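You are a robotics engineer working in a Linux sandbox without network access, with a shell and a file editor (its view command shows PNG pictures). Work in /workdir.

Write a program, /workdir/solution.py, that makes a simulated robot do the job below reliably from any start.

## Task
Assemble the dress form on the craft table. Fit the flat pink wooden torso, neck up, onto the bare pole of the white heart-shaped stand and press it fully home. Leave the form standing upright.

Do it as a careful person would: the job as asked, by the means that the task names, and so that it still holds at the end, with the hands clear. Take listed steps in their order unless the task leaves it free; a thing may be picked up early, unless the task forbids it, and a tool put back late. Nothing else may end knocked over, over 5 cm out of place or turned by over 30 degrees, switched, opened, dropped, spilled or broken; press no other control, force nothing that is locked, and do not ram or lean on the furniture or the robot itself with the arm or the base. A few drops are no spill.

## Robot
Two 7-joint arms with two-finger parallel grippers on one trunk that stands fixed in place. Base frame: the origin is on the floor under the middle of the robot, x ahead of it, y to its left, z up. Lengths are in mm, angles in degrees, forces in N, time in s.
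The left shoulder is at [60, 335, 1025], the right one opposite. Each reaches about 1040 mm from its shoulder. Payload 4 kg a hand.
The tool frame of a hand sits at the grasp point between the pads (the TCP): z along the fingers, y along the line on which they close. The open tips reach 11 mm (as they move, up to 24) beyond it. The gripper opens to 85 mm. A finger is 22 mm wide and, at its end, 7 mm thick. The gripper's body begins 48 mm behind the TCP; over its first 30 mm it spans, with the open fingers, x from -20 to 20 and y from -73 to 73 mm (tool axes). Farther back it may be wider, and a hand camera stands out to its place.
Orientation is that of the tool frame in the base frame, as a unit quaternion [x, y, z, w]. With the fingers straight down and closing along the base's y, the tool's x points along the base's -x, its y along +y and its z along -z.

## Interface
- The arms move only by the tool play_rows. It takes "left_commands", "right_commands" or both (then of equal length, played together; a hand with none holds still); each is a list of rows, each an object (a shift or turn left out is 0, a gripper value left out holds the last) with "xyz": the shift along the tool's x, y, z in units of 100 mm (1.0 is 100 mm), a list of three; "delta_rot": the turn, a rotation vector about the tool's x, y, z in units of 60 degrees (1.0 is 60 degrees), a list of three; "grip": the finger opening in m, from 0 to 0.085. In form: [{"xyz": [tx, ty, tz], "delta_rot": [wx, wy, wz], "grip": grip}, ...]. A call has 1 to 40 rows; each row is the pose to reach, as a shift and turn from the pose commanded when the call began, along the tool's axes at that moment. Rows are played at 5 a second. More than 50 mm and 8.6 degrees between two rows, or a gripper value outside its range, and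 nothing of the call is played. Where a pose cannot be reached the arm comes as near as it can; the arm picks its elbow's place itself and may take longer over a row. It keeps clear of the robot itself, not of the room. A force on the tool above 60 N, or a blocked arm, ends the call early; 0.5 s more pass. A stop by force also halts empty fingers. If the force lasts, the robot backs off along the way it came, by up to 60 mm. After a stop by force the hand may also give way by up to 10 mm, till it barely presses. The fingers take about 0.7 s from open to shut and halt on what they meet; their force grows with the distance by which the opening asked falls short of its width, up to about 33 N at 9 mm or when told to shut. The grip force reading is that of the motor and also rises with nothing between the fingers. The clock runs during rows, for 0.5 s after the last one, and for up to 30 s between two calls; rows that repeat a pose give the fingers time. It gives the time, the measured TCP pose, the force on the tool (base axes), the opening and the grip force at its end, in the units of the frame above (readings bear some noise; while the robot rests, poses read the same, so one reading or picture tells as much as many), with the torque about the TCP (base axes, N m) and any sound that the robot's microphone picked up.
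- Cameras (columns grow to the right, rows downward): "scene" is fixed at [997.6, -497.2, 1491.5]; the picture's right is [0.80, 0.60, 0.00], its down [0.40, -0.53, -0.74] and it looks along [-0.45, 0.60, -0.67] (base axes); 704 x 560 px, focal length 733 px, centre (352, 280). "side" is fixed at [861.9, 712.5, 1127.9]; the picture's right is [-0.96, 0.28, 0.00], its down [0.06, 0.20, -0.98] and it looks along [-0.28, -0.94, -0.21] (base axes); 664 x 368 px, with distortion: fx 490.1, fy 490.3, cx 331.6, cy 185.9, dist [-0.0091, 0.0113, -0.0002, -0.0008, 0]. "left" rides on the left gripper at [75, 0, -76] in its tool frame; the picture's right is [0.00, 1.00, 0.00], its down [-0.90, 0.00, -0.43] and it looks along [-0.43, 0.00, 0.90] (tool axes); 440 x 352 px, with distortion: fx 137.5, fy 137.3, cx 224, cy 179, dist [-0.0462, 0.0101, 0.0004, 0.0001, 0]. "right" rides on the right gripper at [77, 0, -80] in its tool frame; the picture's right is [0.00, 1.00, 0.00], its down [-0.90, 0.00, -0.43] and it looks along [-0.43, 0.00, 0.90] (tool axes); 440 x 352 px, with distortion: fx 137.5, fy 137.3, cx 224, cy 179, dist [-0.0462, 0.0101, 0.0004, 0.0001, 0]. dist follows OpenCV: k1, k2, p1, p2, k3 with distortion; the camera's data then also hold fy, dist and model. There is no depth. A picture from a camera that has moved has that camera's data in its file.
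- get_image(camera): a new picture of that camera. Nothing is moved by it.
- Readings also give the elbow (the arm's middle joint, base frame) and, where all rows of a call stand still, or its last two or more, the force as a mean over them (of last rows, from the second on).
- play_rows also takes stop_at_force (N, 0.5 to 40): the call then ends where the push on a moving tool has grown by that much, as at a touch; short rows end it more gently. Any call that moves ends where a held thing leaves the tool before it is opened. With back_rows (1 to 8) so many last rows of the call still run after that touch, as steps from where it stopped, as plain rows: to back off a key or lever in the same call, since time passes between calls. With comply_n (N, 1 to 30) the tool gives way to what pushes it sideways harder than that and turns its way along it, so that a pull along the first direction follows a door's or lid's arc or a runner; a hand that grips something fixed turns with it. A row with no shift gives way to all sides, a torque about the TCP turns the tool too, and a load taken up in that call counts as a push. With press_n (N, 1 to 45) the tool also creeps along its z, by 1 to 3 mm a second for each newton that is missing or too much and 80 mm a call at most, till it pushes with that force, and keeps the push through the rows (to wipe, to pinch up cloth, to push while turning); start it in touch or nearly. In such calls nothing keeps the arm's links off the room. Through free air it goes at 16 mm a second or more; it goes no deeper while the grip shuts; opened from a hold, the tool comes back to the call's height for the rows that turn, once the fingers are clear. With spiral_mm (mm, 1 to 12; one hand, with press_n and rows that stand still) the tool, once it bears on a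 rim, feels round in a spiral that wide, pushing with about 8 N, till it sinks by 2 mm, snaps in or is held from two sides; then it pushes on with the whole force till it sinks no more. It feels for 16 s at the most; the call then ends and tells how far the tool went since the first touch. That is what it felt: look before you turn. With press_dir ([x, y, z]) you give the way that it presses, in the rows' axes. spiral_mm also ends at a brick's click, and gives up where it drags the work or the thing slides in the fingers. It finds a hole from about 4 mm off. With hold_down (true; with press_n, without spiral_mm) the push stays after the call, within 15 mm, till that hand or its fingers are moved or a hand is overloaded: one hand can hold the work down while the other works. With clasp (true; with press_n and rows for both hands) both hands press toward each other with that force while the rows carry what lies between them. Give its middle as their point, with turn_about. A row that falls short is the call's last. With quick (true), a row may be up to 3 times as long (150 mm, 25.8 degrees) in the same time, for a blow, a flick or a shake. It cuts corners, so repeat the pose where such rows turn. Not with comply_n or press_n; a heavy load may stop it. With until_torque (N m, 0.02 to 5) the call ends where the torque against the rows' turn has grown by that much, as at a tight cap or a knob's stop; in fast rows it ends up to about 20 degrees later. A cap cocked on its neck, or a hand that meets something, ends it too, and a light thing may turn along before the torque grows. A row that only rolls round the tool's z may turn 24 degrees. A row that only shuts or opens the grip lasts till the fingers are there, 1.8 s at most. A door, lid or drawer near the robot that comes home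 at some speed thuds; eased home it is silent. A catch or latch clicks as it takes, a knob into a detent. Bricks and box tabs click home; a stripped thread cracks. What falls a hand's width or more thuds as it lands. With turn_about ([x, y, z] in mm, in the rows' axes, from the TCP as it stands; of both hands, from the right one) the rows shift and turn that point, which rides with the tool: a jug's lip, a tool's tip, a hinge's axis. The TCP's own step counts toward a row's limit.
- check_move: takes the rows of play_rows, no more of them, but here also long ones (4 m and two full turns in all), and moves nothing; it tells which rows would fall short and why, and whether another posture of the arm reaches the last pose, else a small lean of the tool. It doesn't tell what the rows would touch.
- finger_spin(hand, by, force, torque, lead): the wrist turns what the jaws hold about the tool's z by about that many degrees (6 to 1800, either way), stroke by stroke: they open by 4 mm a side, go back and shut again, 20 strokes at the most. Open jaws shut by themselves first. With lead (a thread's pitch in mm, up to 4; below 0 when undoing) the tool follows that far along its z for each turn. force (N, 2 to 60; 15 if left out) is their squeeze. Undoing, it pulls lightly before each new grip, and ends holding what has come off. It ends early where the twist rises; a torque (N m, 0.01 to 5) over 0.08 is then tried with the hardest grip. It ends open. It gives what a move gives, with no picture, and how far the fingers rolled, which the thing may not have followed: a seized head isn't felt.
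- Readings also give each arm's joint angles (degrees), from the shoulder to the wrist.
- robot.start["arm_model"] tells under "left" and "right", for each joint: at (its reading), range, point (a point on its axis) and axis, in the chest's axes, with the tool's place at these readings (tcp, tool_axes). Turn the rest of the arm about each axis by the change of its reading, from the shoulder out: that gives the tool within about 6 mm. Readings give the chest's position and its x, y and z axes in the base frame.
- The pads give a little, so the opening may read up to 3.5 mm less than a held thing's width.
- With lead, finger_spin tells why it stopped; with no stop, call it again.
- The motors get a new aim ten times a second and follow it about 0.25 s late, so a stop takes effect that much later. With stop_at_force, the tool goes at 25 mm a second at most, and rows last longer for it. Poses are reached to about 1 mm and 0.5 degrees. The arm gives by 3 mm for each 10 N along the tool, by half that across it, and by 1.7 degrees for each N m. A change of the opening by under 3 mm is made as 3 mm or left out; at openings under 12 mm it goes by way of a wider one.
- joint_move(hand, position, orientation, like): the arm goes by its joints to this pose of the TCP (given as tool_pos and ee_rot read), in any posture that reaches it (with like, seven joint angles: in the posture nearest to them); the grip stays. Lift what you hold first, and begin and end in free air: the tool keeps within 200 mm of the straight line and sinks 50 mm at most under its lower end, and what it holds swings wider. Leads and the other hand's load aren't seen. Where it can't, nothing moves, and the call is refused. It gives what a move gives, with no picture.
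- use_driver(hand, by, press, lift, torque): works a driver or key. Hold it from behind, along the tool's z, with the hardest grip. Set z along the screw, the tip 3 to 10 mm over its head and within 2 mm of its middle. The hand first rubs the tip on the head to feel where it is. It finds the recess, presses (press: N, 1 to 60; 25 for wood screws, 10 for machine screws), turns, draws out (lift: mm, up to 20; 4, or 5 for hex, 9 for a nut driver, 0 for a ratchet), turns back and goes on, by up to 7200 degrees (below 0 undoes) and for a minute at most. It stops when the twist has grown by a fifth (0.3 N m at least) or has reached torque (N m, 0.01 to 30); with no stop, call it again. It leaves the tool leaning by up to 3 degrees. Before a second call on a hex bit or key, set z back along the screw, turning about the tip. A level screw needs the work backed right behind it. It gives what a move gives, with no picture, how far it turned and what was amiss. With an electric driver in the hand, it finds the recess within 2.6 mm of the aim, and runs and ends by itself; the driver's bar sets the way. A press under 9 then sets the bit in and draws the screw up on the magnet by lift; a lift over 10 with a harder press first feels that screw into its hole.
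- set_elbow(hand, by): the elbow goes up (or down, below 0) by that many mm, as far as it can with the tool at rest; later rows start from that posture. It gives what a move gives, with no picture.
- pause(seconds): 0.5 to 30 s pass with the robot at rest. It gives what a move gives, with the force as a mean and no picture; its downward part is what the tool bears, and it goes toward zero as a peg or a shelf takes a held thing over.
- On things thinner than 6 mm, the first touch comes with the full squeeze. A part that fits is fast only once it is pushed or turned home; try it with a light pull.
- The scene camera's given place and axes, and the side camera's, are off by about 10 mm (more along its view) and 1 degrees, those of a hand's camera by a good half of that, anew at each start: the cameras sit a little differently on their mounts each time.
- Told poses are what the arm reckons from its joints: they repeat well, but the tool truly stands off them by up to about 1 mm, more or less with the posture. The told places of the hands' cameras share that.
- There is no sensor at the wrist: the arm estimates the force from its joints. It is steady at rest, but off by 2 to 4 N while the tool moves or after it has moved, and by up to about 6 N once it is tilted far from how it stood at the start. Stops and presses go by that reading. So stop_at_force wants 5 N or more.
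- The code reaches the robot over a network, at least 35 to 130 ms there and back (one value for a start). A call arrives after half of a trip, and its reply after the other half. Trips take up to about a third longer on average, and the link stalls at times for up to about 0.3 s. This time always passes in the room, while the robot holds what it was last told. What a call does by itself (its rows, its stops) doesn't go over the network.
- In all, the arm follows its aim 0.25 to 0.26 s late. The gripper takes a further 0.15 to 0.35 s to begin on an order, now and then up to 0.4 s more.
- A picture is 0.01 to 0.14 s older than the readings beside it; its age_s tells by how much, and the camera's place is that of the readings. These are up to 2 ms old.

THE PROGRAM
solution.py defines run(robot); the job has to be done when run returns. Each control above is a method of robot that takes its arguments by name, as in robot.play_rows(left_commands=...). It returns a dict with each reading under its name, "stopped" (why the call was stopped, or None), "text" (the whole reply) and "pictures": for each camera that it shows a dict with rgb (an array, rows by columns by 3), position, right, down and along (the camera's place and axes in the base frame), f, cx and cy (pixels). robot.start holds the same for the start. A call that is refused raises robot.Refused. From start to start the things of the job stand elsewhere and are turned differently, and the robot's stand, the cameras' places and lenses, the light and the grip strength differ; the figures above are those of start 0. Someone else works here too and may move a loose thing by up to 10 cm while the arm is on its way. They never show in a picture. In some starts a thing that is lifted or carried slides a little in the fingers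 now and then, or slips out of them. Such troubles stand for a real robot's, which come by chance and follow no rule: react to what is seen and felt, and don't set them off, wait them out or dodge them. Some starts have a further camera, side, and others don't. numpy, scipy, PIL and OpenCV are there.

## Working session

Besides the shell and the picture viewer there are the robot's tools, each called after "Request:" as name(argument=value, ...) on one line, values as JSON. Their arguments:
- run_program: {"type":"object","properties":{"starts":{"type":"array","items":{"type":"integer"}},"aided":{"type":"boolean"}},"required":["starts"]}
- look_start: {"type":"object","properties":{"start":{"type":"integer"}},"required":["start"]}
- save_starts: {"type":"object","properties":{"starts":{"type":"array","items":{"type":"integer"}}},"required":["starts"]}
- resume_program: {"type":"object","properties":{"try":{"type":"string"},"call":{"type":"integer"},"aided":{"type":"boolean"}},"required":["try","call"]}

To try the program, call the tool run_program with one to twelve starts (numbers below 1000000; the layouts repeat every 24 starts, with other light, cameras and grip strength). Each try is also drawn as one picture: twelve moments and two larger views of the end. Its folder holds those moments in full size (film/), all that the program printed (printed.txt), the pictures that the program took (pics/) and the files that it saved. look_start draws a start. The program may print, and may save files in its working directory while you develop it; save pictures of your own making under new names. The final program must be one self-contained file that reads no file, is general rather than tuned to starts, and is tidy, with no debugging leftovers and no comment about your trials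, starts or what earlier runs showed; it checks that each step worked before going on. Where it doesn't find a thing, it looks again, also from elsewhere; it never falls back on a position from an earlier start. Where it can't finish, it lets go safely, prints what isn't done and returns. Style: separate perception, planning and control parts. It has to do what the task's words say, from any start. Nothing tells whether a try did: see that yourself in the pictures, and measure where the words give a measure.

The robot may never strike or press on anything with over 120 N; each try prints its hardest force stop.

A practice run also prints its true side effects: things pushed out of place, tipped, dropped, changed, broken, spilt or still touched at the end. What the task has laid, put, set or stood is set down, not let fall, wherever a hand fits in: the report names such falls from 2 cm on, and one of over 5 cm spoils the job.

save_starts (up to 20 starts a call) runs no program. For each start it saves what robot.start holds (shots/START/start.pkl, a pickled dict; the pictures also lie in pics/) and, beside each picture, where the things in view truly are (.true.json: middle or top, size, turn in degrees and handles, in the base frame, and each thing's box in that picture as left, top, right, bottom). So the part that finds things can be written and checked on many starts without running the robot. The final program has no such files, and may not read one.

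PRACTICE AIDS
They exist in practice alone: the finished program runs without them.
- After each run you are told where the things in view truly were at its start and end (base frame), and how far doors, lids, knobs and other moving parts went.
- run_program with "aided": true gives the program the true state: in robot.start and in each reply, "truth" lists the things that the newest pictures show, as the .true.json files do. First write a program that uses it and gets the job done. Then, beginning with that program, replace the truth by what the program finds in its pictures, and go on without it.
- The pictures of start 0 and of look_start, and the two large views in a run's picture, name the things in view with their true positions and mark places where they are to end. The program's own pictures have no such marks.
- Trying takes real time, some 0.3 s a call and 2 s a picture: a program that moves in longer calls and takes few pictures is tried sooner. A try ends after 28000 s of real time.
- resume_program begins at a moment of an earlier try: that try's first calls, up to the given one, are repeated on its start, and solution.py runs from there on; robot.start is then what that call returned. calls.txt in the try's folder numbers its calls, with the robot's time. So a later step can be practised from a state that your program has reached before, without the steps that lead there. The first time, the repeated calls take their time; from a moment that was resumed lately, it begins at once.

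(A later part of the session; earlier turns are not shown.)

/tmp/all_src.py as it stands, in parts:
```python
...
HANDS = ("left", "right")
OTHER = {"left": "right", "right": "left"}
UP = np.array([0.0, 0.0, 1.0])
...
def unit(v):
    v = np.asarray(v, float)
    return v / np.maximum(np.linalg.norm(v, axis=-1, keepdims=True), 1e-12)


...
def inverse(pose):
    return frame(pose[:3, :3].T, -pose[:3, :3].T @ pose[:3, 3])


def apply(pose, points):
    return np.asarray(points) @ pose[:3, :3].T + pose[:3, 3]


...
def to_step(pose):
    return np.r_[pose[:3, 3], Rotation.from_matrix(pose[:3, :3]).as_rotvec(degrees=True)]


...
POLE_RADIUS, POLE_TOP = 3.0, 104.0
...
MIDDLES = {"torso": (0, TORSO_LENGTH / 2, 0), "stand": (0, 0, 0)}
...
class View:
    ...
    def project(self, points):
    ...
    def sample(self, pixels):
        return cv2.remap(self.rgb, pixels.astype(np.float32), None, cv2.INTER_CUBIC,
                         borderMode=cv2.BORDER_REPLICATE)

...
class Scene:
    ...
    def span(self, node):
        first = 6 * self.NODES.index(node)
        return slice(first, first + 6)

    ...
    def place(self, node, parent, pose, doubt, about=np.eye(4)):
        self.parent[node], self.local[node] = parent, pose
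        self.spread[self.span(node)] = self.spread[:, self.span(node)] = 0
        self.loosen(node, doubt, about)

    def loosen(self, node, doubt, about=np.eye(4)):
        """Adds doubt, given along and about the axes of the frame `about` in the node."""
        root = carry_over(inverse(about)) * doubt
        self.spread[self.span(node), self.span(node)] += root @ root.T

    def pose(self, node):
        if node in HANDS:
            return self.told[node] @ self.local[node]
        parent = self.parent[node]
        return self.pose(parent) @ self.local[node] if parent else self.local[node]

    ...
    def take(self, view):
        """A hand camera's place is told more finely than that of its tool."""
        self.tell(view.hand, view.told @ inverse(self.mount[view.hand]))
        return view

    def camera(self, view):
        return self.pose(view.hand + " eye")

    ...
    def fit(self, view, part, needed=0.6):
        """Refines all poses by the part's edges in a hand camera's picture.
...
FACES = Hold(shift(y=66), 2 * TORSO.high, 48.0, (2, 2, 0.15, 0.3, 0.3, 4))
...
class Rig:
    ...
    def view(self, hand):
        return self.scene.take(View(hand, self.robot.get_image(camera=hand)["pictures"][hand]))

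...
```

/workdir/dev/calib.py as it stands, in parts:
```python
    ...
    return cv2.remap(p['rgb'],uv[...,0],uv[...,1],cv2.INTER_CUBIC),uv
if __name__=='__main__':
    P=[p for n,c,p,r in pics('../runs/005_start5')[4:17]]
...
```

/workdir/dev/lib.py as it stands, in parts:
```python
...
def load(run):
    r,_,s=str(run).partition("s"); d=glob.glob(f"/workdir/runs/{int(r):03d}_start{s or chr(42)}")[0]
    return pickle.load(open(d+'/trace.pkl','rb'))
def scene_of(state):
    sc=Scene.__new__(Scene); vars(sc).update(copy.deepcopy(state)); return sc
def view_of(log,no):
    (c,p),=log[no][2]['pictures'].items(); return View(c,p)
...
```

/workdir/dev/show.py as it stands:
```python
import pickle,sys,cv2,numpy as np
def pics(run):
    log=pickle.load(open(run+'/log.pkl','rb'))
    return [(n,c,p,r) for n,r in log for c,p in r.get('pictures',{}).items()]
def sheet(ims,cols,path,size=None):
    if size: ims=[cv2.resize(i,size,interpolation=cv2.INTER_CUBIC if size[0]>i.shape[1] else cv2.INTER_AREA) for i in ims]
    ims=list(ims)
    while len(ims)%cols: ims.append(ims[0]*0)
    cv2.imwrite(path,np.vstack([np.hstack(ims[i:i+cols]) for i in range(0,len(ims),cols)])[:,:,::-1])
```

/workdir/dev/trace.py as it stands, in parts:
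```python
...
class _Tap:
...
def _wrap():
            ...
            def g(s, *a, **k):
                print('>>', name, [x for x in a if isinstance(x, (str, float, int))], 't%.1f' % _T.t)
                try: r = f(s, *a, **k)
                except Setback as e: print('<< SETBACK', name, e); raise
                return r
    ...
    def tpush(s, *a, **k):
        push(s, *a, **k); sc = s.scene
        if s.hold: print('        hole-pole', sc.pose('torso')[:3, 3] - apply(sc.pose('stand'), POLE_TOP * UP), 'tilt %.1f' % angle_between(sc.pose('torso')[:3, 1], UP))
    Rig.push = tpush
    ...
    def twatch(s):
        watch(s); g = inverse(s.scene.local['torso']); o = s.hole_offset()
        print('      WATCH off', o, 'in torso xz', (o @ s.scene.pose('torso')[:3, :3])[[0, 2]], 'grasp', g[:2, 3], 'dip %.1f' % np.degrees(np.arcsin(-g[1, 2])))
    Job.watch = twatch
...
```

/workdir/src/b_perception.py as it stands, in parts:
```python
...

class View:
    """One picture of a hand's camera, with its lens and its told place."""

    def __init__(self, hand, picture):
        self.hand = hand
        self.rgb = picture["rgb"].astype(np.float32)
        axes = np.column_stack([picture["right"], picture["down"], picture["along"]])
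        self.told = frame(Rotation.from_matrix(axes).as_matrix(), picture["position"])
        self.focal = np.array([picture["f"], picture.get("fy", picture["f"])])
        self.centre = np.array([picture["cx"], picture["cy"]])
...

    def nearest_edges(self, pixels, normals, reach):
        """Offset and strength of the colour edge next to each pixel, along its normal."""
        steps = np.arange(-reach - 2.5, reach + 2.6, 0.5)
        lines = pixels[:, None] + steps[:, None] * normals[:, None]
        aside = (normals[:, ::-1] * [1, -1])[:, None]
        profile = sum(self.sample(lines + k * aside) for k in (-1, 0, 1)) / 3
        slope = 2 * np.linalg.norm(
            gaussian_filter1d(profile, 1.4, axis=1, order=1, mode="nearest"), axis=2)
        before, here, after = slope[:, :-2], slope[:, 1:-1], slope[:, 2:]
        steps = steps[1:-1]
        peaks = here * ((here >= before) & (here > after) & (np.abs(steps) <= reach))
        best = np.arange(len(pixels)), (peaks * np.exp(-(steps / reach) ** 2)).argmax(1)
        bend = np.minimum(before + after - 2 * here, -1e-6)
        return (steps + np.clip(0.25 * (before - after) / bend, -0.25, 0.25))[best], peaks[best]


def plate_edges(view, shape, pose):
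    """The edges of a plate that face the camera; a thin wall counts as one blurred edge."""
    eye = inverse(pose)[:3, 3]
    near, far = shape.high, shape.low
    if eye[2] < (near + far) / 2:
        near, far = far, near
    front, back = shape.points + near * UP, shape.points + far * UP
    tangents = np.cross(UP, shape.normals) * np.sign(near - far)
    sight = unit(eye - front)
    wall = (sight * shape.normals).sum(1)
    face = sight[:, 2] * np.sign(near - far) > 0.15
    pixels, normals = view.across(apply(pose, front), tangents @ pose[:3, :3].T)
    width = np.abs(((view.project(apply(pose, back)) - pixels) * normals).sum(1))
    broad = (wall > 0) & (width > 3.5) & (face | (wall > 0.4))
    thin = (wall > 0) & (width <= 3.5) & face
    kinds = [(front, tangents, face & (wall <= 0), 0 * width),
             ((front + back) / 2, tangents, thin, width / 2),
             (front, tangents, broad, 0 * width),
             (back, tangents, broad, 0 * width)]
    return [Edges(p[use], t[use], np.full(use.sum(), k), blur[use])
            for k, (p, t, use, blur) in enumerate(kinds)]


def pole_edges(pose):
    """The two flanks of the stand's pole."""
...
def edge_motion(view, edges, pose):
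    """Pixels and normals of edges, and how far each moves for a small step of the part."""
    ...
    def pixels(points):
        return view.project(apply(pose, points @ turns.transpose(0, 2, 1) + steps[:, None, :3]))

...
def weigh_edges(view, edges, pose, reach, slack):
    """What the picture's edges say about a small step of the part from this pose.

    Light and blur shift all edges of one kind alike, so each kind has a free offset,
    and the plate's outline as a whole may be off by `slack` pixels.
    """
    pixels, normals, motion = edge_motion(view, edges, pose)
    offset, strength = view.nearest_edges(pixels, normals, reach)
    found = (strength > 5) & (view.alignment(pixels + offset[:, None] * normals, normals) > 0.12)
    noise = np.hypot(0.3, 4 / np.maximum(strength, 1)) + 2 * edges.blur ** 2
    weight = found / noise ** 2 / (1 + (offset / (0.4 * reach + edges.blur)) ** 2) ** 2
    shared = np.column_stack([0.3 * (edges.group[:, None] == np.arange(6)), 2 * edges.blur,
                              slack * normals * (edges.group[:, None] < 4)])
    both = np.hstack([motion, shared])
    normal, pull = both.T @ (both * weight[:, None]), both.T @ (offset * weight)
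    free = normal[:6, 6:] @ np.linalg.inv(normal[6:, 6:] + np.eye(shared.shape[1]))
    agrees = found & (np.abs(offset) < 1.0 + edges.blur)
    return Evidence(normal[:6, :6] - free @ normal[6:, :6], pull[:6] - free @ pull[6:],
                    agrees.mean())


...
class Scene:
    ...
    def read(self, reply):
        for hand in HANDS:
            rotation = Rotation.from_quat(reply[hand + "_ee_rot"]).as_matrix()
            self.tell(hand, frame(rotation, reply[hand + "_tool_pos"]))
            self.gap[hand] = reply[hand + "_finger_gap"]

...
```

View /tmp/a.png

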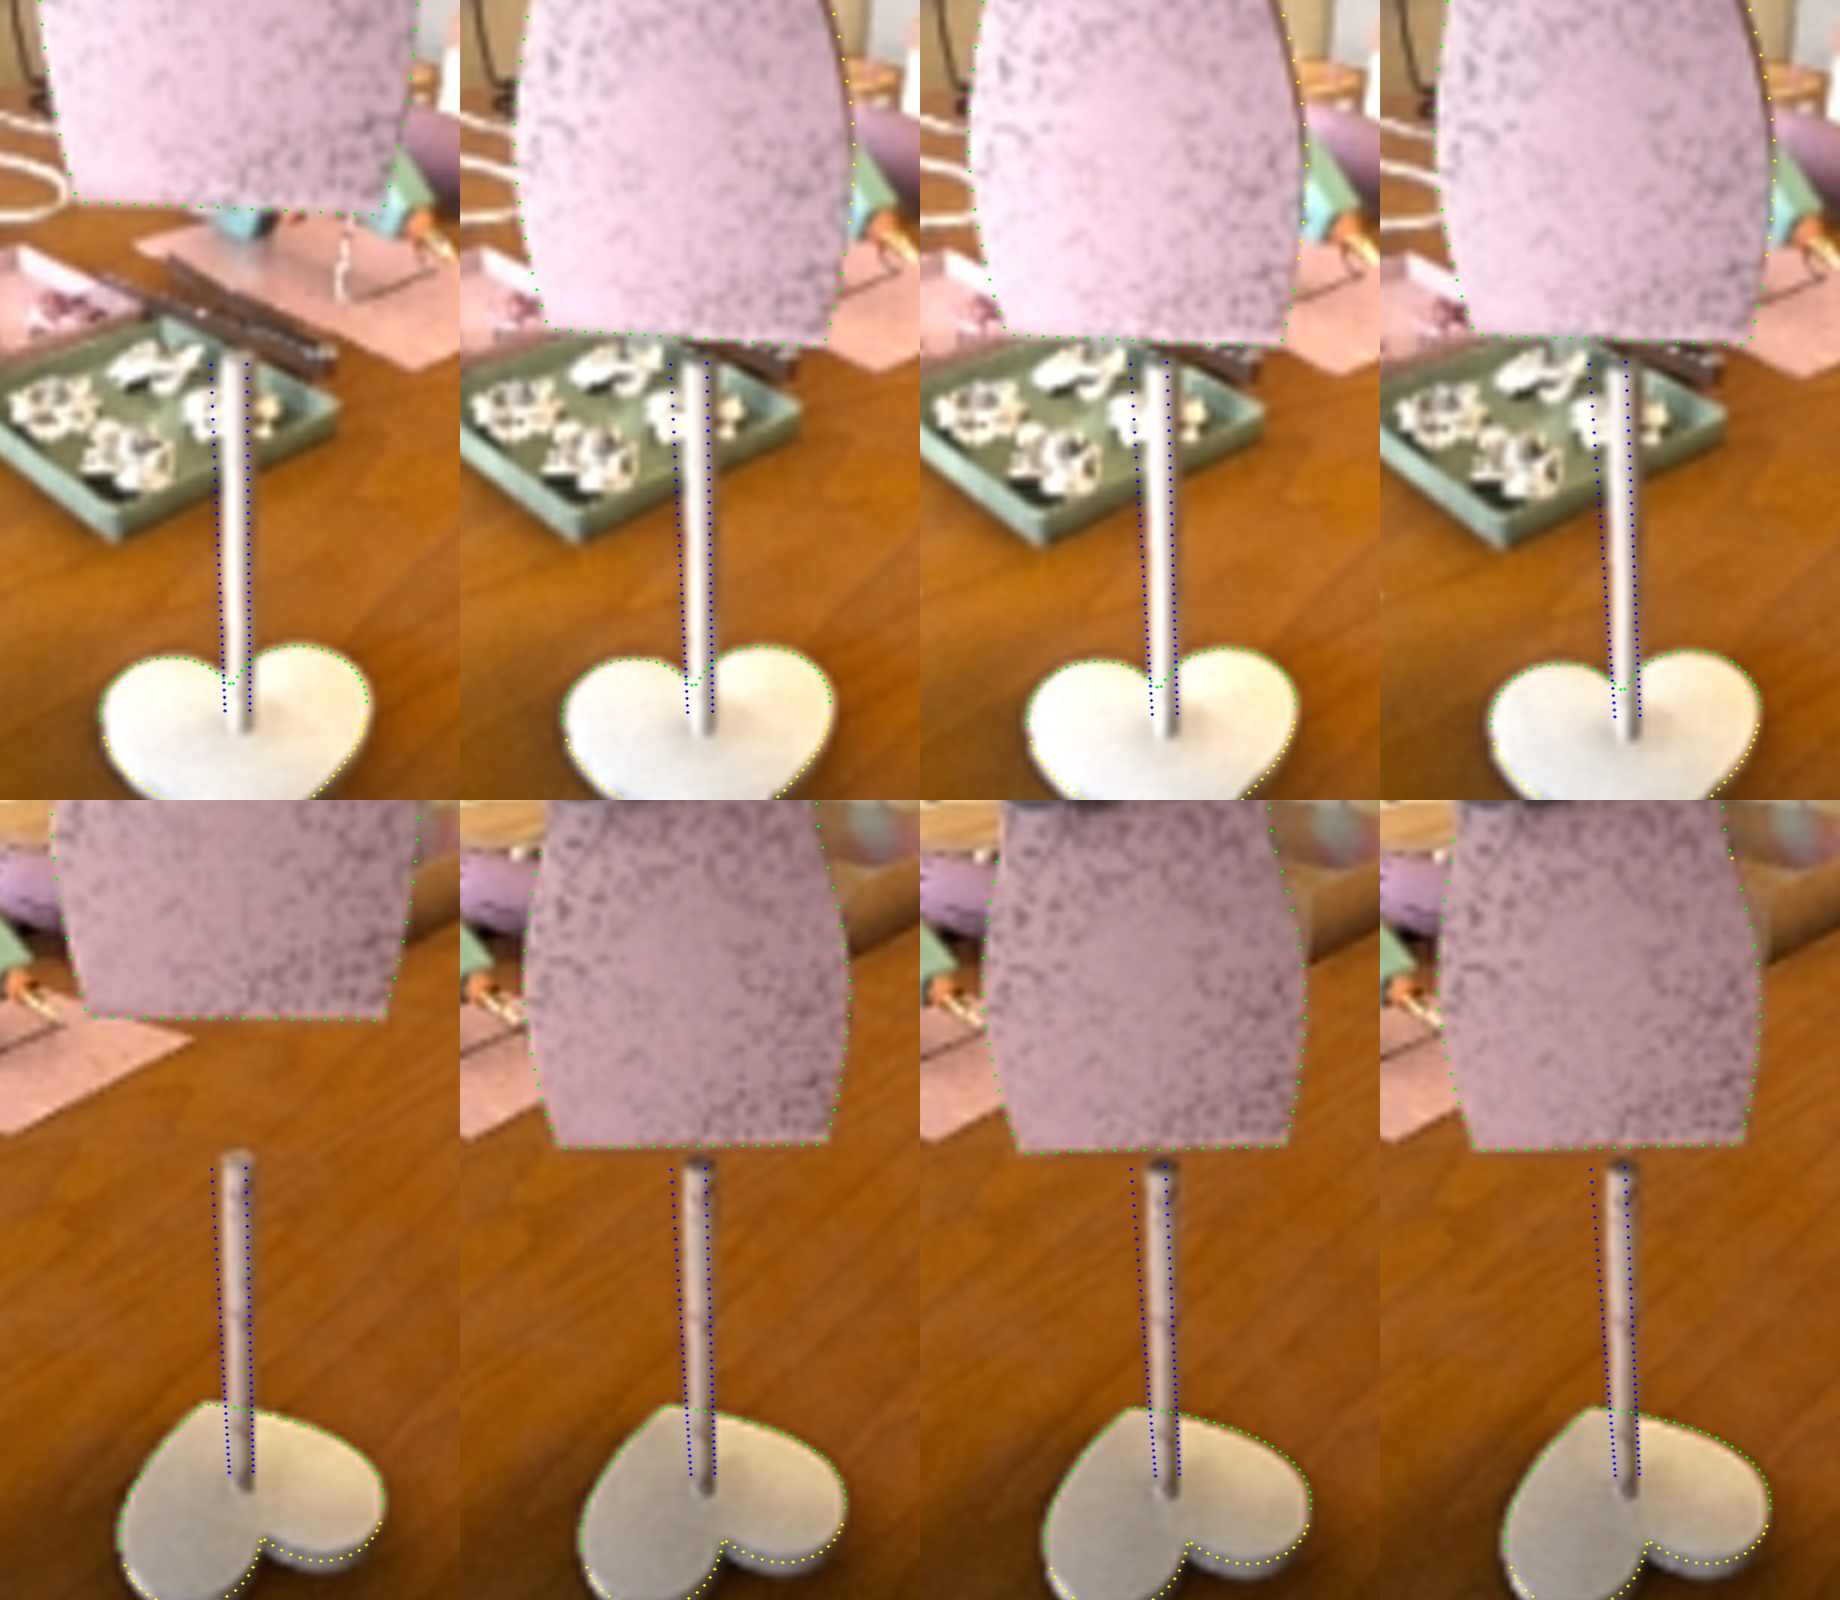

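```bash
cd /workdir/dev; python -c "import matplotlib; print(matplotlib.__version__)"; cat > v.py <<'E'
from lib import *
rows=[]
for run in ('19s4','19s1','19s2','18'):
    d=load(run); log,fits=d
    ks=[k for k,f in enumerate(fits) if f[2]=='torso' and f[3] and f[5]['parent'].get('torso') in HANDS and f[1]!=f[5]['parent']['torso'] and abs(scene_of(f[5]).pose('torso')[2,1])>0.95]
    k=ks[1]; row=[]
    for kk in (k,k+2):
        no,cam=fits[kk][:2]; sc=scene_of(fits[k+2][5]); v=view_of(log,no)
        P=inverse(sc.camera(v))@sc.pose('stand')
        aside=unit(np.cross(UP,inverse(P)[:3,3]))
        zs=np.arange(125,0,-0.25); us=np.arange(-14,14,0.25)
        pts=zs[:,None,None]*UP+us[None,:,None]*aside
        im=v.sample(v.project(apply(P,pts))).clip(0,255)
        ch=(im-im.mean(2,keepdims=True))*1.5+128
        for a in (im,ch):
            a=a.clip(0,255).astype('u1').copy(); a[::12,[44,68]]=(0,0,255); row.append(a)
        if kk==k:
            print(run,cam); print(im[200:260].mean(0)[32:84:3].T.round())
    rows.append(np.hstack(row))
im=np.vstack([np.hstack(rows[:2]),np.hstack(rows[2:])])
cv2.imwrite('/tmp/a.png',cv2.resize(im,None,fx=1.6,fy=1.3)[...,::-1])
E
python v.py
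```

```text
19s4 left
[[144. 146. 145. 139. 138. 154. 205. 250. 255. 249. 223. 193. 156. 138. 144. 159. 172. 177.]
 [ 85.  86.  85.  81.  85. 111. 172. 230. 250. 242. 208. 173. 128.  99.  96. 100. 106. 106.]
 [ 26.  28.  30.  30.  43.  78. 149. 217. 242. 237. 201. 163. 109.  67.  52.  42.  38.  33.]]
19s1 left
[[156. 154. 148. 143. 143. 165. 197. 213. 207. 188. 166. 149. 135. 132. 141. 147. 149. 151.]
 [ 85.  84.  80.  79.  85. 115. 155. 179. 179. 162. 140. 120.  99.  86.  88.  85.  83.  82.]
 [ 15.  16.  16.  23.  37.  80. 130. 162. 167. 151. 127. 101.  73.  49.  40.  29.  21.  18.]]
19s2 left
[[151. 148. 144. 154. 176. 208. 233. 236. 228. 206. 182. 153. 136. 134. 139. 145. 149. 151.]
 [ 88.  87.  87. 105. 137. 180. 214. 222. 217. 194. 167. 130. 102.  91.  86.  86.  86.  87.]
 [ 24.  28.  38.  69. 113. 168. 210. 223. 220. 194. 162. 118.  79.  56.  37.  28.  22.  18.]]
18 left
[[105. 104.  99.  97. 109. 135. 165. 189. 191. 184. 166. 146. 128. 121. 118. 121. 123. 126.]
 [ 58.  58.  55.  58.  75. 109. 146. 176. 181. 174. 153. 129. 104.  90.  78.  75.  72.  72.]
 [ 12.  13.  16.  26.  53.  96. 140. 175. 181. 174. 151. 123.  89.  68.  47.  36.  27.  22.]]Traceback (most recent call last):
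  File "<string>", line 1, in <module>
    import matplotlib; print(matplotlib.__version__)
    ^^^^^^^^^^^^^^^^^
ModuleNotFoundError: No module named 'matplotlib'
```

View /tmp/a.png

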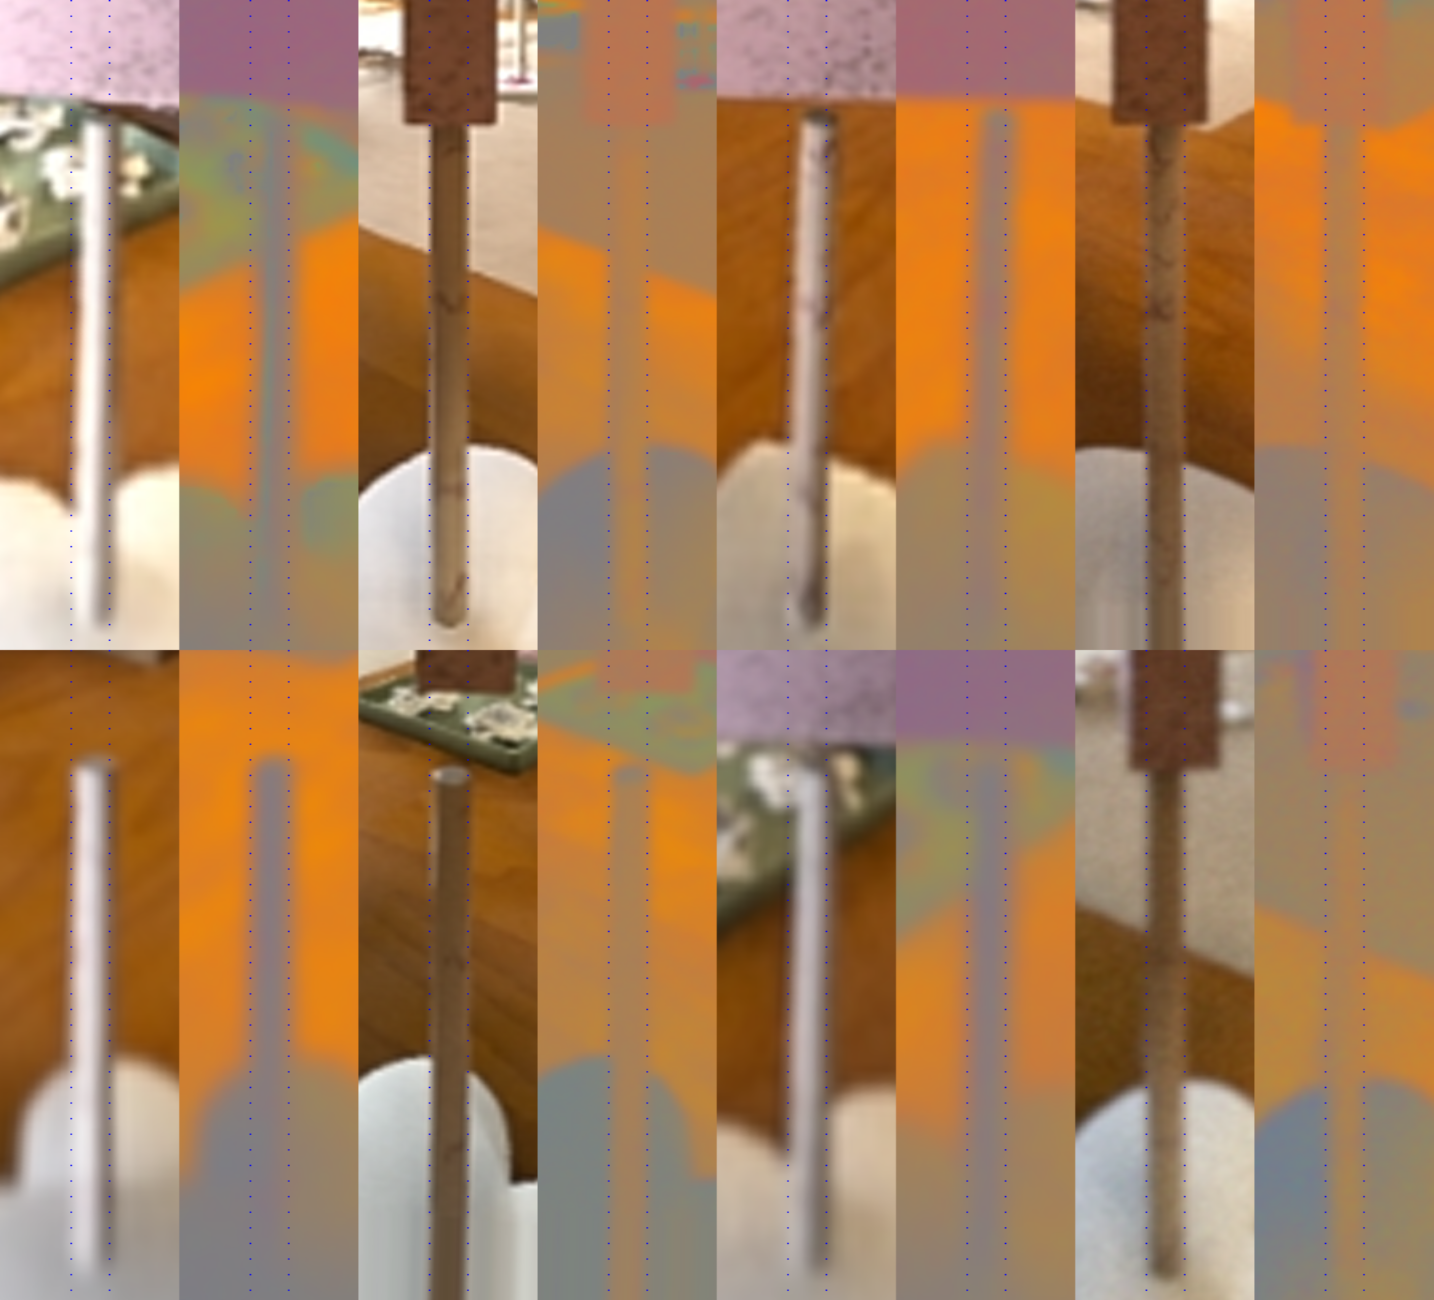

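```bash
cd /workdir; python - <<'E'
import re
p='src/b_perception.py'; s=open(p).read()
old=s[s.index('    def nearest_edges'):s.index('def plate_edges')]
new='''    def nearest_edges(self, pixels, normals, reach, round_hue=None):
        """Offset and strength of the colour edge next to each pixel, along its normal.

        A round thing is shaded up to its edge, so there only leaving its hue counts.
        """
        steps = np.arange(-reach - 2.5, reach + 2.6, 0.5)
        lines = pixels[:, None] + steps[:, None] * normals[:, None]
        aside = (normals[:, ::-1] * [1, -1])[:, None]
        profile = sum(self.sample(lines + k * aside) for k in (-1, 0, 1)) / 3
        if round_hue is None:
            slope = 2 * np.linalg.norm(smooth_slope(profile), axis=2)
        else:
            slope = 4 * smooth_slope(np.linalg.norm(np.cross(profile, round_hue), axis=2))
        before, here, after = slope[:, :-2], slope[:, 1:-1], slope[:, 2:]
        steps = steps[1:-1]
        peaks = here * ((here >= before) & (here > after) & (np.abs(steps) <= reach))
        best = np.arange(len(pixels)), (peaks * np.exp(-(steps / reach) ** 2)).argmax(1)
        bend = np.minimum(before + after - 2 * here, -1e-6)
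        return (steps + np.clip(0.25 * (before - after) / bend, -0.25, 0.25))[best], peaks[best]


'''
s=s.replace(old,new)
s=s.replace('''class View:
''','''def smooth_slope(profile):
    return gaussian_filter1d(profile, 1.4, axis=1, order=1, mode="nearest")


class View:
''')
s=s.replace('''    offset, strength = view.nearest_edges(pixels, normals, reach)
''','''    offset, strength = view.nearest_edges(pixels, normals, reach)
    pole = edges.group >= 4
    if pole.any():
        axis = view.project(apply(pose, edges.points[pole] * UP))
        hue = unit(np.median(view.sample(axis[None])[0], axis=0))
        offset[pole], strength[pole] = view.nearest_edges(pixels[pole], normals[pole], reach, hue)
''')
open(p,'w').write(s)
E
cd dev; cat > v.py <<'E'
from lib import *
for run in ('19s4','19s1','19s2'):
    d=load(run); log,fits=d
    ks=[k for k,f in enumerate(fits) if f[2]=='torso' and f[3] and f[5]['parent'].get('torso') in HANDS and f[1]!=f[5]['parent']['torso'] and abs(scene_of(f[5]).pose('torso')[2,1])>0.95]
    k=ks[1]
    for kk in (k,k+2):
        no,cam=fits[kk][:2]; sc=scene_of(fits[k+2][5]); v=view_of(log,no)
        P=inverse(sc.camera(v))@sc.pose('stand')
        for e in pole_edges(P):
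            pix,n,_=edge_motion(v,e,P); ax=v.project(apply(P,e.points*UP))
            hue=unit(np.median(v.sample(ax[None])[0],axis=0))
            o,st=v.nearest_edges(pix,n,3,hue)
            print(run,cam,'out',((pix-ax)*n).sum(1)[[0,-1]]); print('  ',np.round(o[::-2],1)); print('  ',np.round(st[::-2]))
E
python v.py
```

```text
19s4 left out [2.08 3.03]
   [-0.6 -0.4  0.  -0.3  0.1  1.1  1.   0.9  0.7  0.6  0.6  0.6  0.7  0.3 -0.8 -1.4 -1.1 -0.9]
   [12. 16. 23. 19. 24. 47. 51. 51. 48. 47. 44. 44. 42. 34. 17. 13. 15. 18.]
19s4 left out [2.08 3.03]
   [-1.7 -2.  -1.1 -1.2 -1.1 -1.2 -1.  -1.2 -1.3 -1.1 -0.9 -0.8 -0.6 -0.5 -0.5 -0.6 -0.3 -0.2]
   [ 7. 17.  6. 14. 19. 20. 44. 51. 57. 60. 62. 57. 56. 53. 46. 23.  9. 10.]
19s4 right out [3.34 3.49]
   [ 0.2  0.1  0.1  0.  -0.   0.  -1.3  1.   0.6  0.1  0.1  0.5  0.7 -0.2 -0.1 -0.1 -0.1 -0.1]
   [16. 76. 71. 65. 60. 59.  6. 14. 11. 14. 18. 20. 16. 87. 82. 69. 63. 57.]
19s4 right out [3.34 3.49]
   [-0.  -0.1 -0.1 -0.1 -0.1 -0.4  0.9  0.8  0.9  0.8  1.1 -1.3 -1.4 -0.3 -0.2 -0.3 -0.4 -0.5]
   [16. 68. 68. 68. 71. 17. 25. 27. 20. 22. 18. 15. 15. 89. 85. 71. 67. 63.]
19s1 left out [1.99 2.85]
   [ 1.4  1.3  1.1  1.   0.8  0.6  0.5  0.4  0.3  0.1  0.1  0.2  0.1 -0.8 -1.3 -1.4 -1.3 -1.3]
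   [39. 38. 42. 47. 49. 46. 46. 43. 45. 48. 46. 46. 43. 27. 18. 19. 18. 17.]
19s1 left out [1.99 2.85]
   [-2.  -1.7 -1.4 -1.3 -1.  -0.9 -0.8 -0.7 -0.6 -0.6 -0.4 -0.3 -0.2 -0.1  0.1  0.3  0.3  0.4]
   [46. 53. 54. 55. 56. 57. 55. 51. 55. 56. 57. 56. 40. 12. 10.  8.  6.  5.]
19s1 right out [3.88 3.99]
   [-2.4  0.4  0.1  0.3 -0.   0.1  0.1  0.   0.  -0.2 -0.2 -0.2  0.1  2.5 -0.5 -0.4 -0.4 -0.4]
   [ 4. 20. 20. 16. 26. 28. 32. 31. 30. 27. 21. 20. 18. 14. 49. 41. 45. 37.]
19s1 right out [3.88 3.99]
   [ 1.4  1.4  1.4  0.9  0.8  0.8  0.7  0.9  0.9  0.9  0.9  0.6  0.9 -0.2 -0.3 -0.3 -0.3 -0.1]
   [ 9. 21. 18. 21. 26. 25. 32. 26. 26. 24. 20. 18. 18. 49. 45. 43. 37. 33.]
19s2 left out [2.09 3.05]
   [ 0.5  0.6  0.5  0.6  0.4  0.4  0.3  0.4  0.3  0.3  0.3 -0.1 -0.9 -1.  -0.8 -0.9 -0.9 -0.6]
   [41. 50. 51. 51. 48. 45. 44. 48. 48. 47. 45. 26. 14. 12. 11. 10. 10. 10.]
19s2 left out [2.09 3.06]
   [-0.3 -0.2 -0.2 -0.2 -0.2  0.1  0.1  0.1  0.2  0.2  0.2  0.4 -5.2 -0.8 -1.5 -1.4 -1.1 -1.3]
   [48. 53. 53. 49. 52. 54. 49. 47. 48. 46. 43. 34. -0.  1.  2.  3.  2.  2.]
19s2 right out [3.74 3.92]
   [ 1.1  0.5  0.9  1.1  0.9  0.8  0.7  0.4  0.7  0.5  0.4  0.7 -0.  -0.1  0.1 -0.1 -0.  -0.2]
   [23. 18. 19. 22. 24. 23. 18. 19. 17. 19. 24. 24. 58. 59. 66. 58. 57. 48.]
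19s2 right out [3.75 3.94]
   [ 0.4 -0.   0.2  0.5  0.6  0.   0.2  0.2  0.3  0.2  0.4 -0.6 -0.5 -0.5 -0.4 -0.2 -0.2 -0.3]
   [28. 24. 33. 24. 19. 11. 11. 13. 12. 19. 24. 48. 76. 70. 66. 58. 55. 48.]
```

```bash
cd /workdir/dev; cat > v.py <<'E'
from lib import *
for run in ('19s4','19s1','19s2'):
    d=load(run); log,fits=d
    print(run); n=0
    for k,f in enumerate(fits[:60]):
        if not f[3] or f[3]<0.6: continue
        sc=scene_of(f[5]); h=f[1]
        if h!='left': continue
        n+=1
        if n>14 and n%4: continue
        print(k,f[0],h,f[2],'%.2f'%f[3],to_step(inverse(sc.mount[h])@sc.local[h+' eye']),np.sqrt(np.diag(sc.spread))[sc.span(h+' eye')], to_step(sc.local[h]))
E
python v.py
```

```text
19s4
0 3 left stand 0.86 [ 0.17  0.25 -1.07 -0.21  0.18  0.46] [3.82 3.57 4.56 0.46 0.51 0.45] [ 0.    0.   -0.01 -0.01 -0.01  0.01]
1 3 left torso 0.99 [ 0.5   0.9  -2.88 -0.4   0.19  0.46] [3.67 3.36 4.14 0.39 0.5  0.44] [-0.    0.01 -0.03 -0.01 -0.01  0.01]
4 13 left stand 0.88 [ 1.79  8.13  4.28 -0.18  0.05  0.49] [1.9  1.84 2.43 0.23 0.28 0.34] [-0.07  0.   -0.02  0.01  0.03  0.02]
5 13 left torso 1.00 [ 3.25  7.62  3.03 -0.34 -0.19  0.53] [0.92 1.5  2.2  0.18 0.2  0.31] [-0.06  0.01 -0.09  0.02  0.01  0.02]
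6 16 left stand 0.88 [ 3.92  7.69  3.17 -0.33 -0.37  0.67] [0.83 1.44 2.19 0.16 0.17 0.3 ] [-0.03 -0.02 -0.05  0.04  0.01  0.03]
7 16 left torso 1.00 [ 3.25  8.16  3.36 -0.26 -0.27  0.73] [0.72 1.39 2.17 0.15 0.16 0.29] [-0.09 -0.12 -0.04  0.02  0.01  0.01]
8 24 left stand 0.90 [ 3.14  9.1   1.66 -0.25 -0.25  0.71] [0.69 0.88 0.67 0.14 0.15 0.28] [-0.07 -0.1  -0.    0.01  0.02  0.  ]
10 32 left stand 0.92 [ 3.13  9.19  1.62 -0.23 -0.25  0.73] [0.68 0.86 0.66 0.13 0.14 0.27] [-0.07 -0.1  -0.04  0.01  0.02  0.  ]
11 32 left torso 1.00 [ 3.28  9.22  1.16 -0.27 -0.29  0.75] [0.67 0.83 0.53 0.13 0.14 0.27] [ 0.03 -0.08 -0.25  0.02  0.01  0.01]
12 35 left stand 0.89 [ 2.98  9.01  1.18 -0.31 -0.19  0.64] [0.64 0.81 0.53 0.12 0.12 0.21] [ 0.02  0.02 -0.26 -0.04 -0.01 -0.01]
13 40 left stand 0.82 [ 3.23  9.04  1.14 -0.32 -0.26  0.8 ] [0.63 0.78 0.52 0.12 0.11 0.18] [-0.71  0.43 -0.05  0.03 -0.02  0.12]
14 40 left torso 0.88 [ 3.13  9.05  1.22 -0.32 -0.24  0.76] [0.63 0.71 0.5  0.12 0.11 0.17] [-0.85  0.02  0.27  0.02 -0.03  0.12]
17 43 left stand 0.79 [ 3.13  8.95  1.22 -0.34 -0.25  0.78] [0.62 0.7  0.49 0.12 0.11 0.16] [-1.26 -0.12  0.59  0.11 -0.03  0.3 ]
18 43 left torso 0.95 [ 3.14  8.9   1.23 -0.35 -0.25  0.78] [0.61 0.69 0.49 0.11 0.11 0.16] [-1.22 -0.24  1.09  0.11 -0.04  0.3 ]
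22 48 left torso 0.92 [ 3.36  8.84  1.23 -0.36 -0.29  0.74] [0.61 0.69 0.49 0.11 0.11 0.15] [-1.35  0.74  1.34  0.25 -0.05  0.39]
30 58 left torso 0.90 [ 3.58  8.81  1.22 -0.37 -0.33  0.74] [0.6  0.68 0.49 0.11 0.11 0.15] [-1.89  1.1   1.37  0.46 -0.05  0.57]
38 68 left torso 0.89 [ 3.7   8.82  1.23 -0.36 -0.35  0.74] [0.6  0.68 0.49 0.11 0.11 0.15] [-2.22  1.41  1.32  0.62  0.02  0.71]
46 78 left torso 0.94 [ 3.8   8.82  1.23 -0.36 -0.36  0.73] [0.6  0.68 0.49 0.11 0.11 0.15] [-2.36  1.87  1.47  0.85  0.06  0.81]
54 88 left torso 0.92 [ 3.84  8.83  1.23 -0.36 -0.37  0.73] [0.6  0.67 0.49 0.11 0.11 0.15] [-2.55  2.06  1.68  0.97  0.12  0.83]
19s1
0 3 left stand 0.94 [ 0.11  0.88 -1.46 -0.06  0.04  0.22] [3.82 3.52 4.48 0.39 0.52 0.45] [-0.01  0.   -0.02 -0.   -0.    0.01]
1 3 left torso 1.00 [ 0.17  1.21 -2.07 -0.07  0.05  0.24] [3.67 3.31 4.15 0.35 0.5  0.44] [-0.01  0.   -0.03 -0.   -0.    0.01]
4 13 left stand 0.93 [ 1.69 -3.   -6.65 -0.23 -0.53  0.41] [1.67 1.62 2.41 0.19 0.24 0.3 ] [ 0.04  0.03  0.03  0.01 -0.01 -0.01]
5 13 left torso 1.00 [ 3.76 -3.23 -6.75 -0.35 -0.71  0.36] [0.81 1.53 2.13 0.18 0.17 0.28] [ 0.04  0.05  0.1   0.02 -0.01 -0.03]
6 16 left stand 0.88 [ 3.81 -3.43 -6.65 -0.38 -0.73  0.35] [0.77 1.5  2.12 0.17 0.16 0.28] [ 0.06  0.03  0.14  0.02 -0.01 -0.03]
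7 16 left torso 1.00 [ 3.44 -3.56 -6.43 -0.41 -0.66  0.34] [0.7  1.46 2.1  0.16 0.14 0.27] [ 0.08 -0.02  0.18  0.01 -0.01 -0.03]
8 22 left stand 0.95 [ 3.44 -3.26 -6.74 -0.4  -0.65  0.43] [0.67 1.3  1.74 0.14 0.13 0.24] [ 0.02  0.11  0.01 -0.03 -0.    0.01]
9 22 left torso 0.98 [ 3.39 -3.04 -6.84 -0.36 -0.65  0.37] [0.65 1.21 1.54 0.13 0.12 0.21] [ 0.05 -0.03 -0.1  -0.01  0.02  0.03]
12 32 left stand 0.94 [ 3.38 -3.16 -6.91 -0.38 -0.65  0.36] [0.63 1.14 1.42 0.12 0.12 0.2 ] [ 0.12 -0.06  0.01 -0.    0.   -0.01]
13 32 left torso 1.00 [ 3.49 -3.33 -6.77 -0.4  -0.66  0.34] [0.61 1.13 1.35 0.12 0.12 0.2 ] [ 0.03  0.02 -0.09  0.01 -0.01 -0.03]
14 35 left stand 0.88 [ 3.47 -3.39 -6.75 -0.4  -0.66  0.34] [0.61 1.12 1.35 0.12 0.11 0.2 ] [ 0.04 -0.01 -0.    0.02 -0.01 -0.04]
15 35 left torso 1.00 [ 3.44 -3.48 -6.58 -0.41 -0.65  0.33] [0.59 1.09 1.33 0.12 0.11 0.19] [ 0.06  0.03  0.08  0.01 -0.01 -0.03]
16 43 left stand 0.94 [ 3.41 -3.64 -6.27 -0.41 -0.65  0.32] [0.58 0.8  0.62 0.11 0.11 0.19] [ 0.09 -0.04  0.04  0.01 -0.   -0.03]
18 51 left stand 0.95 [ 3.43 -3.51 -6.31 -0.4  -0.65  0.35] [0.57 0.77 0.61 0.1  0.11 0.18] [-0.03 -0.05 -0.01  0.01 -0.   -0.02]
20 54 left stand 0.96 [ 3.41 -3.35 -6.43 -0.38 -0.63  0.28] [0.55 0.73 0.51 0.1  0.1  0.16] [ 0.03  0.03 -0.08 -0.01  0.01 -0.03]
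26 62 left torso 0.96 [ 3.81 -3.51 -6.45 -0.43 -0.69  0.31] [0.53 0.62 0.47 0.09 0.09 0.12] [-1.99  0.63 -0.43  0.13 -0.06  0.43]
34 72 left torso 0.96 [ 3.93 -3.6  -6.39 -0.45 -0.71  0.3 ] [0.53 0.61 0.47 0.09 0.09 0.12] [-2.27  1.67  0.01  0.31 -0.05  0.71]
42 83 left torso 0.95 [ 3.95 -3.63 -6.36 -0.46 -0.71  0.28] [0.52 0.61 0.47 0.09 0.09 0.11] [-2.73  1.68 -0.22  0.48 -0.02  0.85]
50 93 left torso 0.94 [ 3.95 -3.65 -6.33 -0.46 -0.7   0.26] [0.52 0.61 0.47 0.09 0.09 0.11] [-2.87  1.91 -0.26  0.59  0.03  0.91]
58 103 left torso 0.94 [ 3.94 -3.66 -6.31 -0.46 -0.7   0.25] [0.52 0.61 0.47 0.09 0.09 0.11] [-2.88  2.05 -0.52  0.66  0.06  0.93]
19s2
0 3 left stand 0.81 [-0.06 -1.37  1.77  0.19  0.03  0.07] [3.84 3.59 4.53 0.29 0.5  0.43] [ 0.01 -0.    0.03 -0.    0.    0.  ]
1 3 left torso 1.00 [ 0.1  -0.09 -0.05  0.17  0.14  0.2 ] [3.68 3.24 4.06 0.28 0.49 0.42] [ 0.    0.    0.   -0.01  0.    0.  ]
4 13 left stand 0.87 [ 3.25  1.15 -1.8   0.29  0.12  0.36] [2.81 1.87 2.38 0.24 0.27 0.29] [-0.02 -0.    0.02  0.   -0.    0.  ]
5 13 left torso 1.00 [ 1.7   1.23 -2.13  0.27  0.22  0.34] [0.8  1.68 2.06 0.22 0.19 0.27] [-0.03 -0.02  0.   -0.   -0.01 -0.01]
7 16 left torso 1.00 [ 1.5   1.06 -2.03  0.23  0.25  0.34] [0.73 1.59 2.03 0.19 0.18 0.27] [-0.01 -0.08  0.04 -0.01 -0.01 -0.02]
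8 22 left stand 0.86 [ 1.09  0.33 -1.31  0.21  0.4   0.18] [0.62 1.3  1.65 0.15 0.13 0.22] [ 0.05  0.02 -0.02 -0.04  0.   -0.02]
9 22 left torso 1.00 [ 1.15  0.1  -0.65  0.27  0.38  0.25] [0.59 1.19 1.38 0.15 0.12 0.2 ] [ 0.1   0.04 -0.02 -0.05  0.02  0.01]
12 32 left stand 0.88 [ 1.12 -0.01 -0.57  0.25  0.39  0.2 ] [0.58 1.17 1.29 0.15 0.12 0.19] [ 0.06 -0.02  0.11 -0.    0.   -0.  ]
13 32 left torso 0.99 [ 1.09 -0.02 -0.63  0.25  0.39  0.21] [0.57 1.16 1.22 0.15 0.12 0.19] [ 0.09 -0.11  0.07 -0.    0.   -0.  ]
15 35 left torso 1.00 [ 1.08  0.13 -0.63  0.27  0.39  0.22] [0.55 1.11 1.19 0.14 0.12 0.18] [ 0.01 -0.16  0.04  0.    0.01 -0.02]
16 43 left stand 0.90 [ 1.06 -0.49  0.31  0.25  0.4   0.25] [0.53 0.83 0.64 0.12 0.1  0.17] [ 0.02 -0.   -0.1  -0.03  0.01  0.01]
17 43 left torso 0.99 [ 1.08 -0.41  0.27  0.27  0.39  0.26] [0.53 0.82 0.64 0.12 0.1  0.17] [ 0.04  0.   -0.13 -0.03  0.02  0.02]
20 53 left stand 0.82 [ 1.08 -0.44  0.23  0.26  0.4   0.23] [0.52 0.82 0.63 0.12 0.1  0.16] [ 0.08 -0.04  0.01  0.    0.01 -0.01]
21 53 left torso 1.00 [ 1.06 -0.45  0.23  0.26  0.4   0.23] [0.52 0.81 0.61 0.12 0.1  0.15] [ 0.07 -0.08 -0.    0.    0.01 -0.02]
24 62 left stand 0.86 [ 1.01 -0.49  0.29  0.26  0.42  0.22] [0.5  0.76 0.59 0.11 0.09 0.14] [ 0.01  0.03 -0.01 -0.03  0.01 -0.  ]
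31 75 left torso 1.00 [ 0.88 -0.44  0.35  0.28  0.45  0.19] [0.49 0.74 0.56 0.1  0.09 0.13] [-0.05 -0.24  0.18 -0.02  0.01 -0.04]
37 99 left stand 0.71 [ 0.86 -0.68  0.71  0.25  0.47  0.14] [0.47 0.65 0.42 0.09 0.07 0.11] [-0.54  0.48  0.24 -0.04 -0.   -0.06]
49 112 left torso 0.95 [ 0.64 -0.37  0.73  0.28  0.47  0.14] [0.46 0.55 0.4  0.09 0.07 0.09] [-0.56  0.16 -0.73 -0.05  0.03 -0.07]
57 121 left torso 0.95 [ 0.38 -0.53  0.91  0.23  0.46  0.11] [0.45 0.54 0.39 0.08 0.07 0.09] [-1.61  0.12  0.3  -0.11  0.   -0.32]
```

```bash
cd /workdir/dev; cat > rp.py <<'E'
from lib import *
def pairs(log,fits):
    ks=[k for k,f in enumerate(fits) if f[2]=='torso' and f[3] and f[5]['parent'].get('torso') in HANDS and f[1]!=f[5]['parent']['torso'] and abs(scene_of(f[5]).pose('torso')[2,1])>0.95 and k+2<len(fits) and fits[k+1][0]==fits[k][0]+1]
    return ks
def truth(log,no):
    t={x['name'][:6]:x for x in log[no][2].get('truth',[])}
    if 'heart-' not in t or 'pink t' not in t: return None
    h,p=t['heart-'],t['pink t']
    pole=np.array(h['centre'][:2])+2*np.array([-np.sin(np.radians(h['yaw'])),np.cos(np.radians(h['yaw']))])
    return np.array(p['centre'][:2])-pole,p['tilt'],p['centre'][2]
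def watch(scene,across,along,rot=0.3):
    holder=scene.parent['torso']
    scene.loosen("torso", (1.5, 1.5, 0.3, 0.1, 0.1, 2.5), FACES.place)
    scene.loosen("stand", (1.5, 1.5, 0, 0, 0, 1))
    scene.place(OTHER[holder],None,np.eye(4), (1, 1, 1, rot,rot,rot))
    return [scene.fit(v,p) or 0 for v in (across,along) for p in ('stand','torso')]
def replay(run,n=14,first=0,show=None):
    log,fits=load(run); ks=pairs(log,fits)[first:]
    sc=scene_of(fits[ks[0]-1][4]); print(run,len(ks)); out=[]
    for k in ks[:n]:
        no=fits[k][0]; a,b=view_of(log,no),view_of(log,no+1)
        sc.read(log[no+1][2]); sc.take(a); sc.take(b)
        r=watch(sc,a,b)
        T=sc.pose('torso'); top=apply(sc.pose('stand'),POLE_TOP*UP); o=(T[:3,3]-top)@T[:3,:3]; c=(apply(T,MIDDLES['torso'])-top)@(unit(T[:3,:3].T*[1,1,0]).T)
        old=scene_of(fits[k+2][5]); To=old.pose('torso'); oo=(To[:3,3]-apply(old.pose('stand'),POLE_TOP*UP))@To[:3,:3]
        t=truth(log,no); g=inverse(sc.local['torso'])
        print(no,np.array(r),'old',oo[[0,2,1]],'new',o[[0,2,1]],'centre',c[[0,2]],'tilt %.1f'%np.degrees(T[2,0]),'grasp',g[:2,3],'dip %.1f'%np.degrees(np.arcsin(-g[1,2])),'| true',t and (t[0]@T[:2,[0,2]],t[1],round(t[2]-apply(T,MIDDLES['torso'])[2],1)), to_step(sc.local[a.hand])[3:])
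        out.append((copy.deepcopy(sc),a,b))
    return out
if __name__=='__main__':
    for r in sys.argv[1:]: replay(r)
E
python rp.py 19s4 19s1 19s2 | sed 's/array//; s/np.float64//'
```

```text
19s4 38Traceback (most recent call last):
  File "/workdir/dev/rp.py", line 31, in <module>
    for r in sys.argv[1:]: replay(r)
                           ~~~~~~^^^
  File "/workdir/dev/rp.py", line 22, in replay
    sc.read(log[no+1][2]); sc.take(a); sc.take(b)
    ~~~~~~~^^^^^^^^^^^^^^
  File "/tmp/all_src.py", line 464, in read
    rotation = Rotation.from_quat(reply[hand + "_ee_rot"]).as_matrix()
                                  ~~~~~^^^^^^^^^^^^^^^^^^
KeyError: 'left_ee_rot'
```

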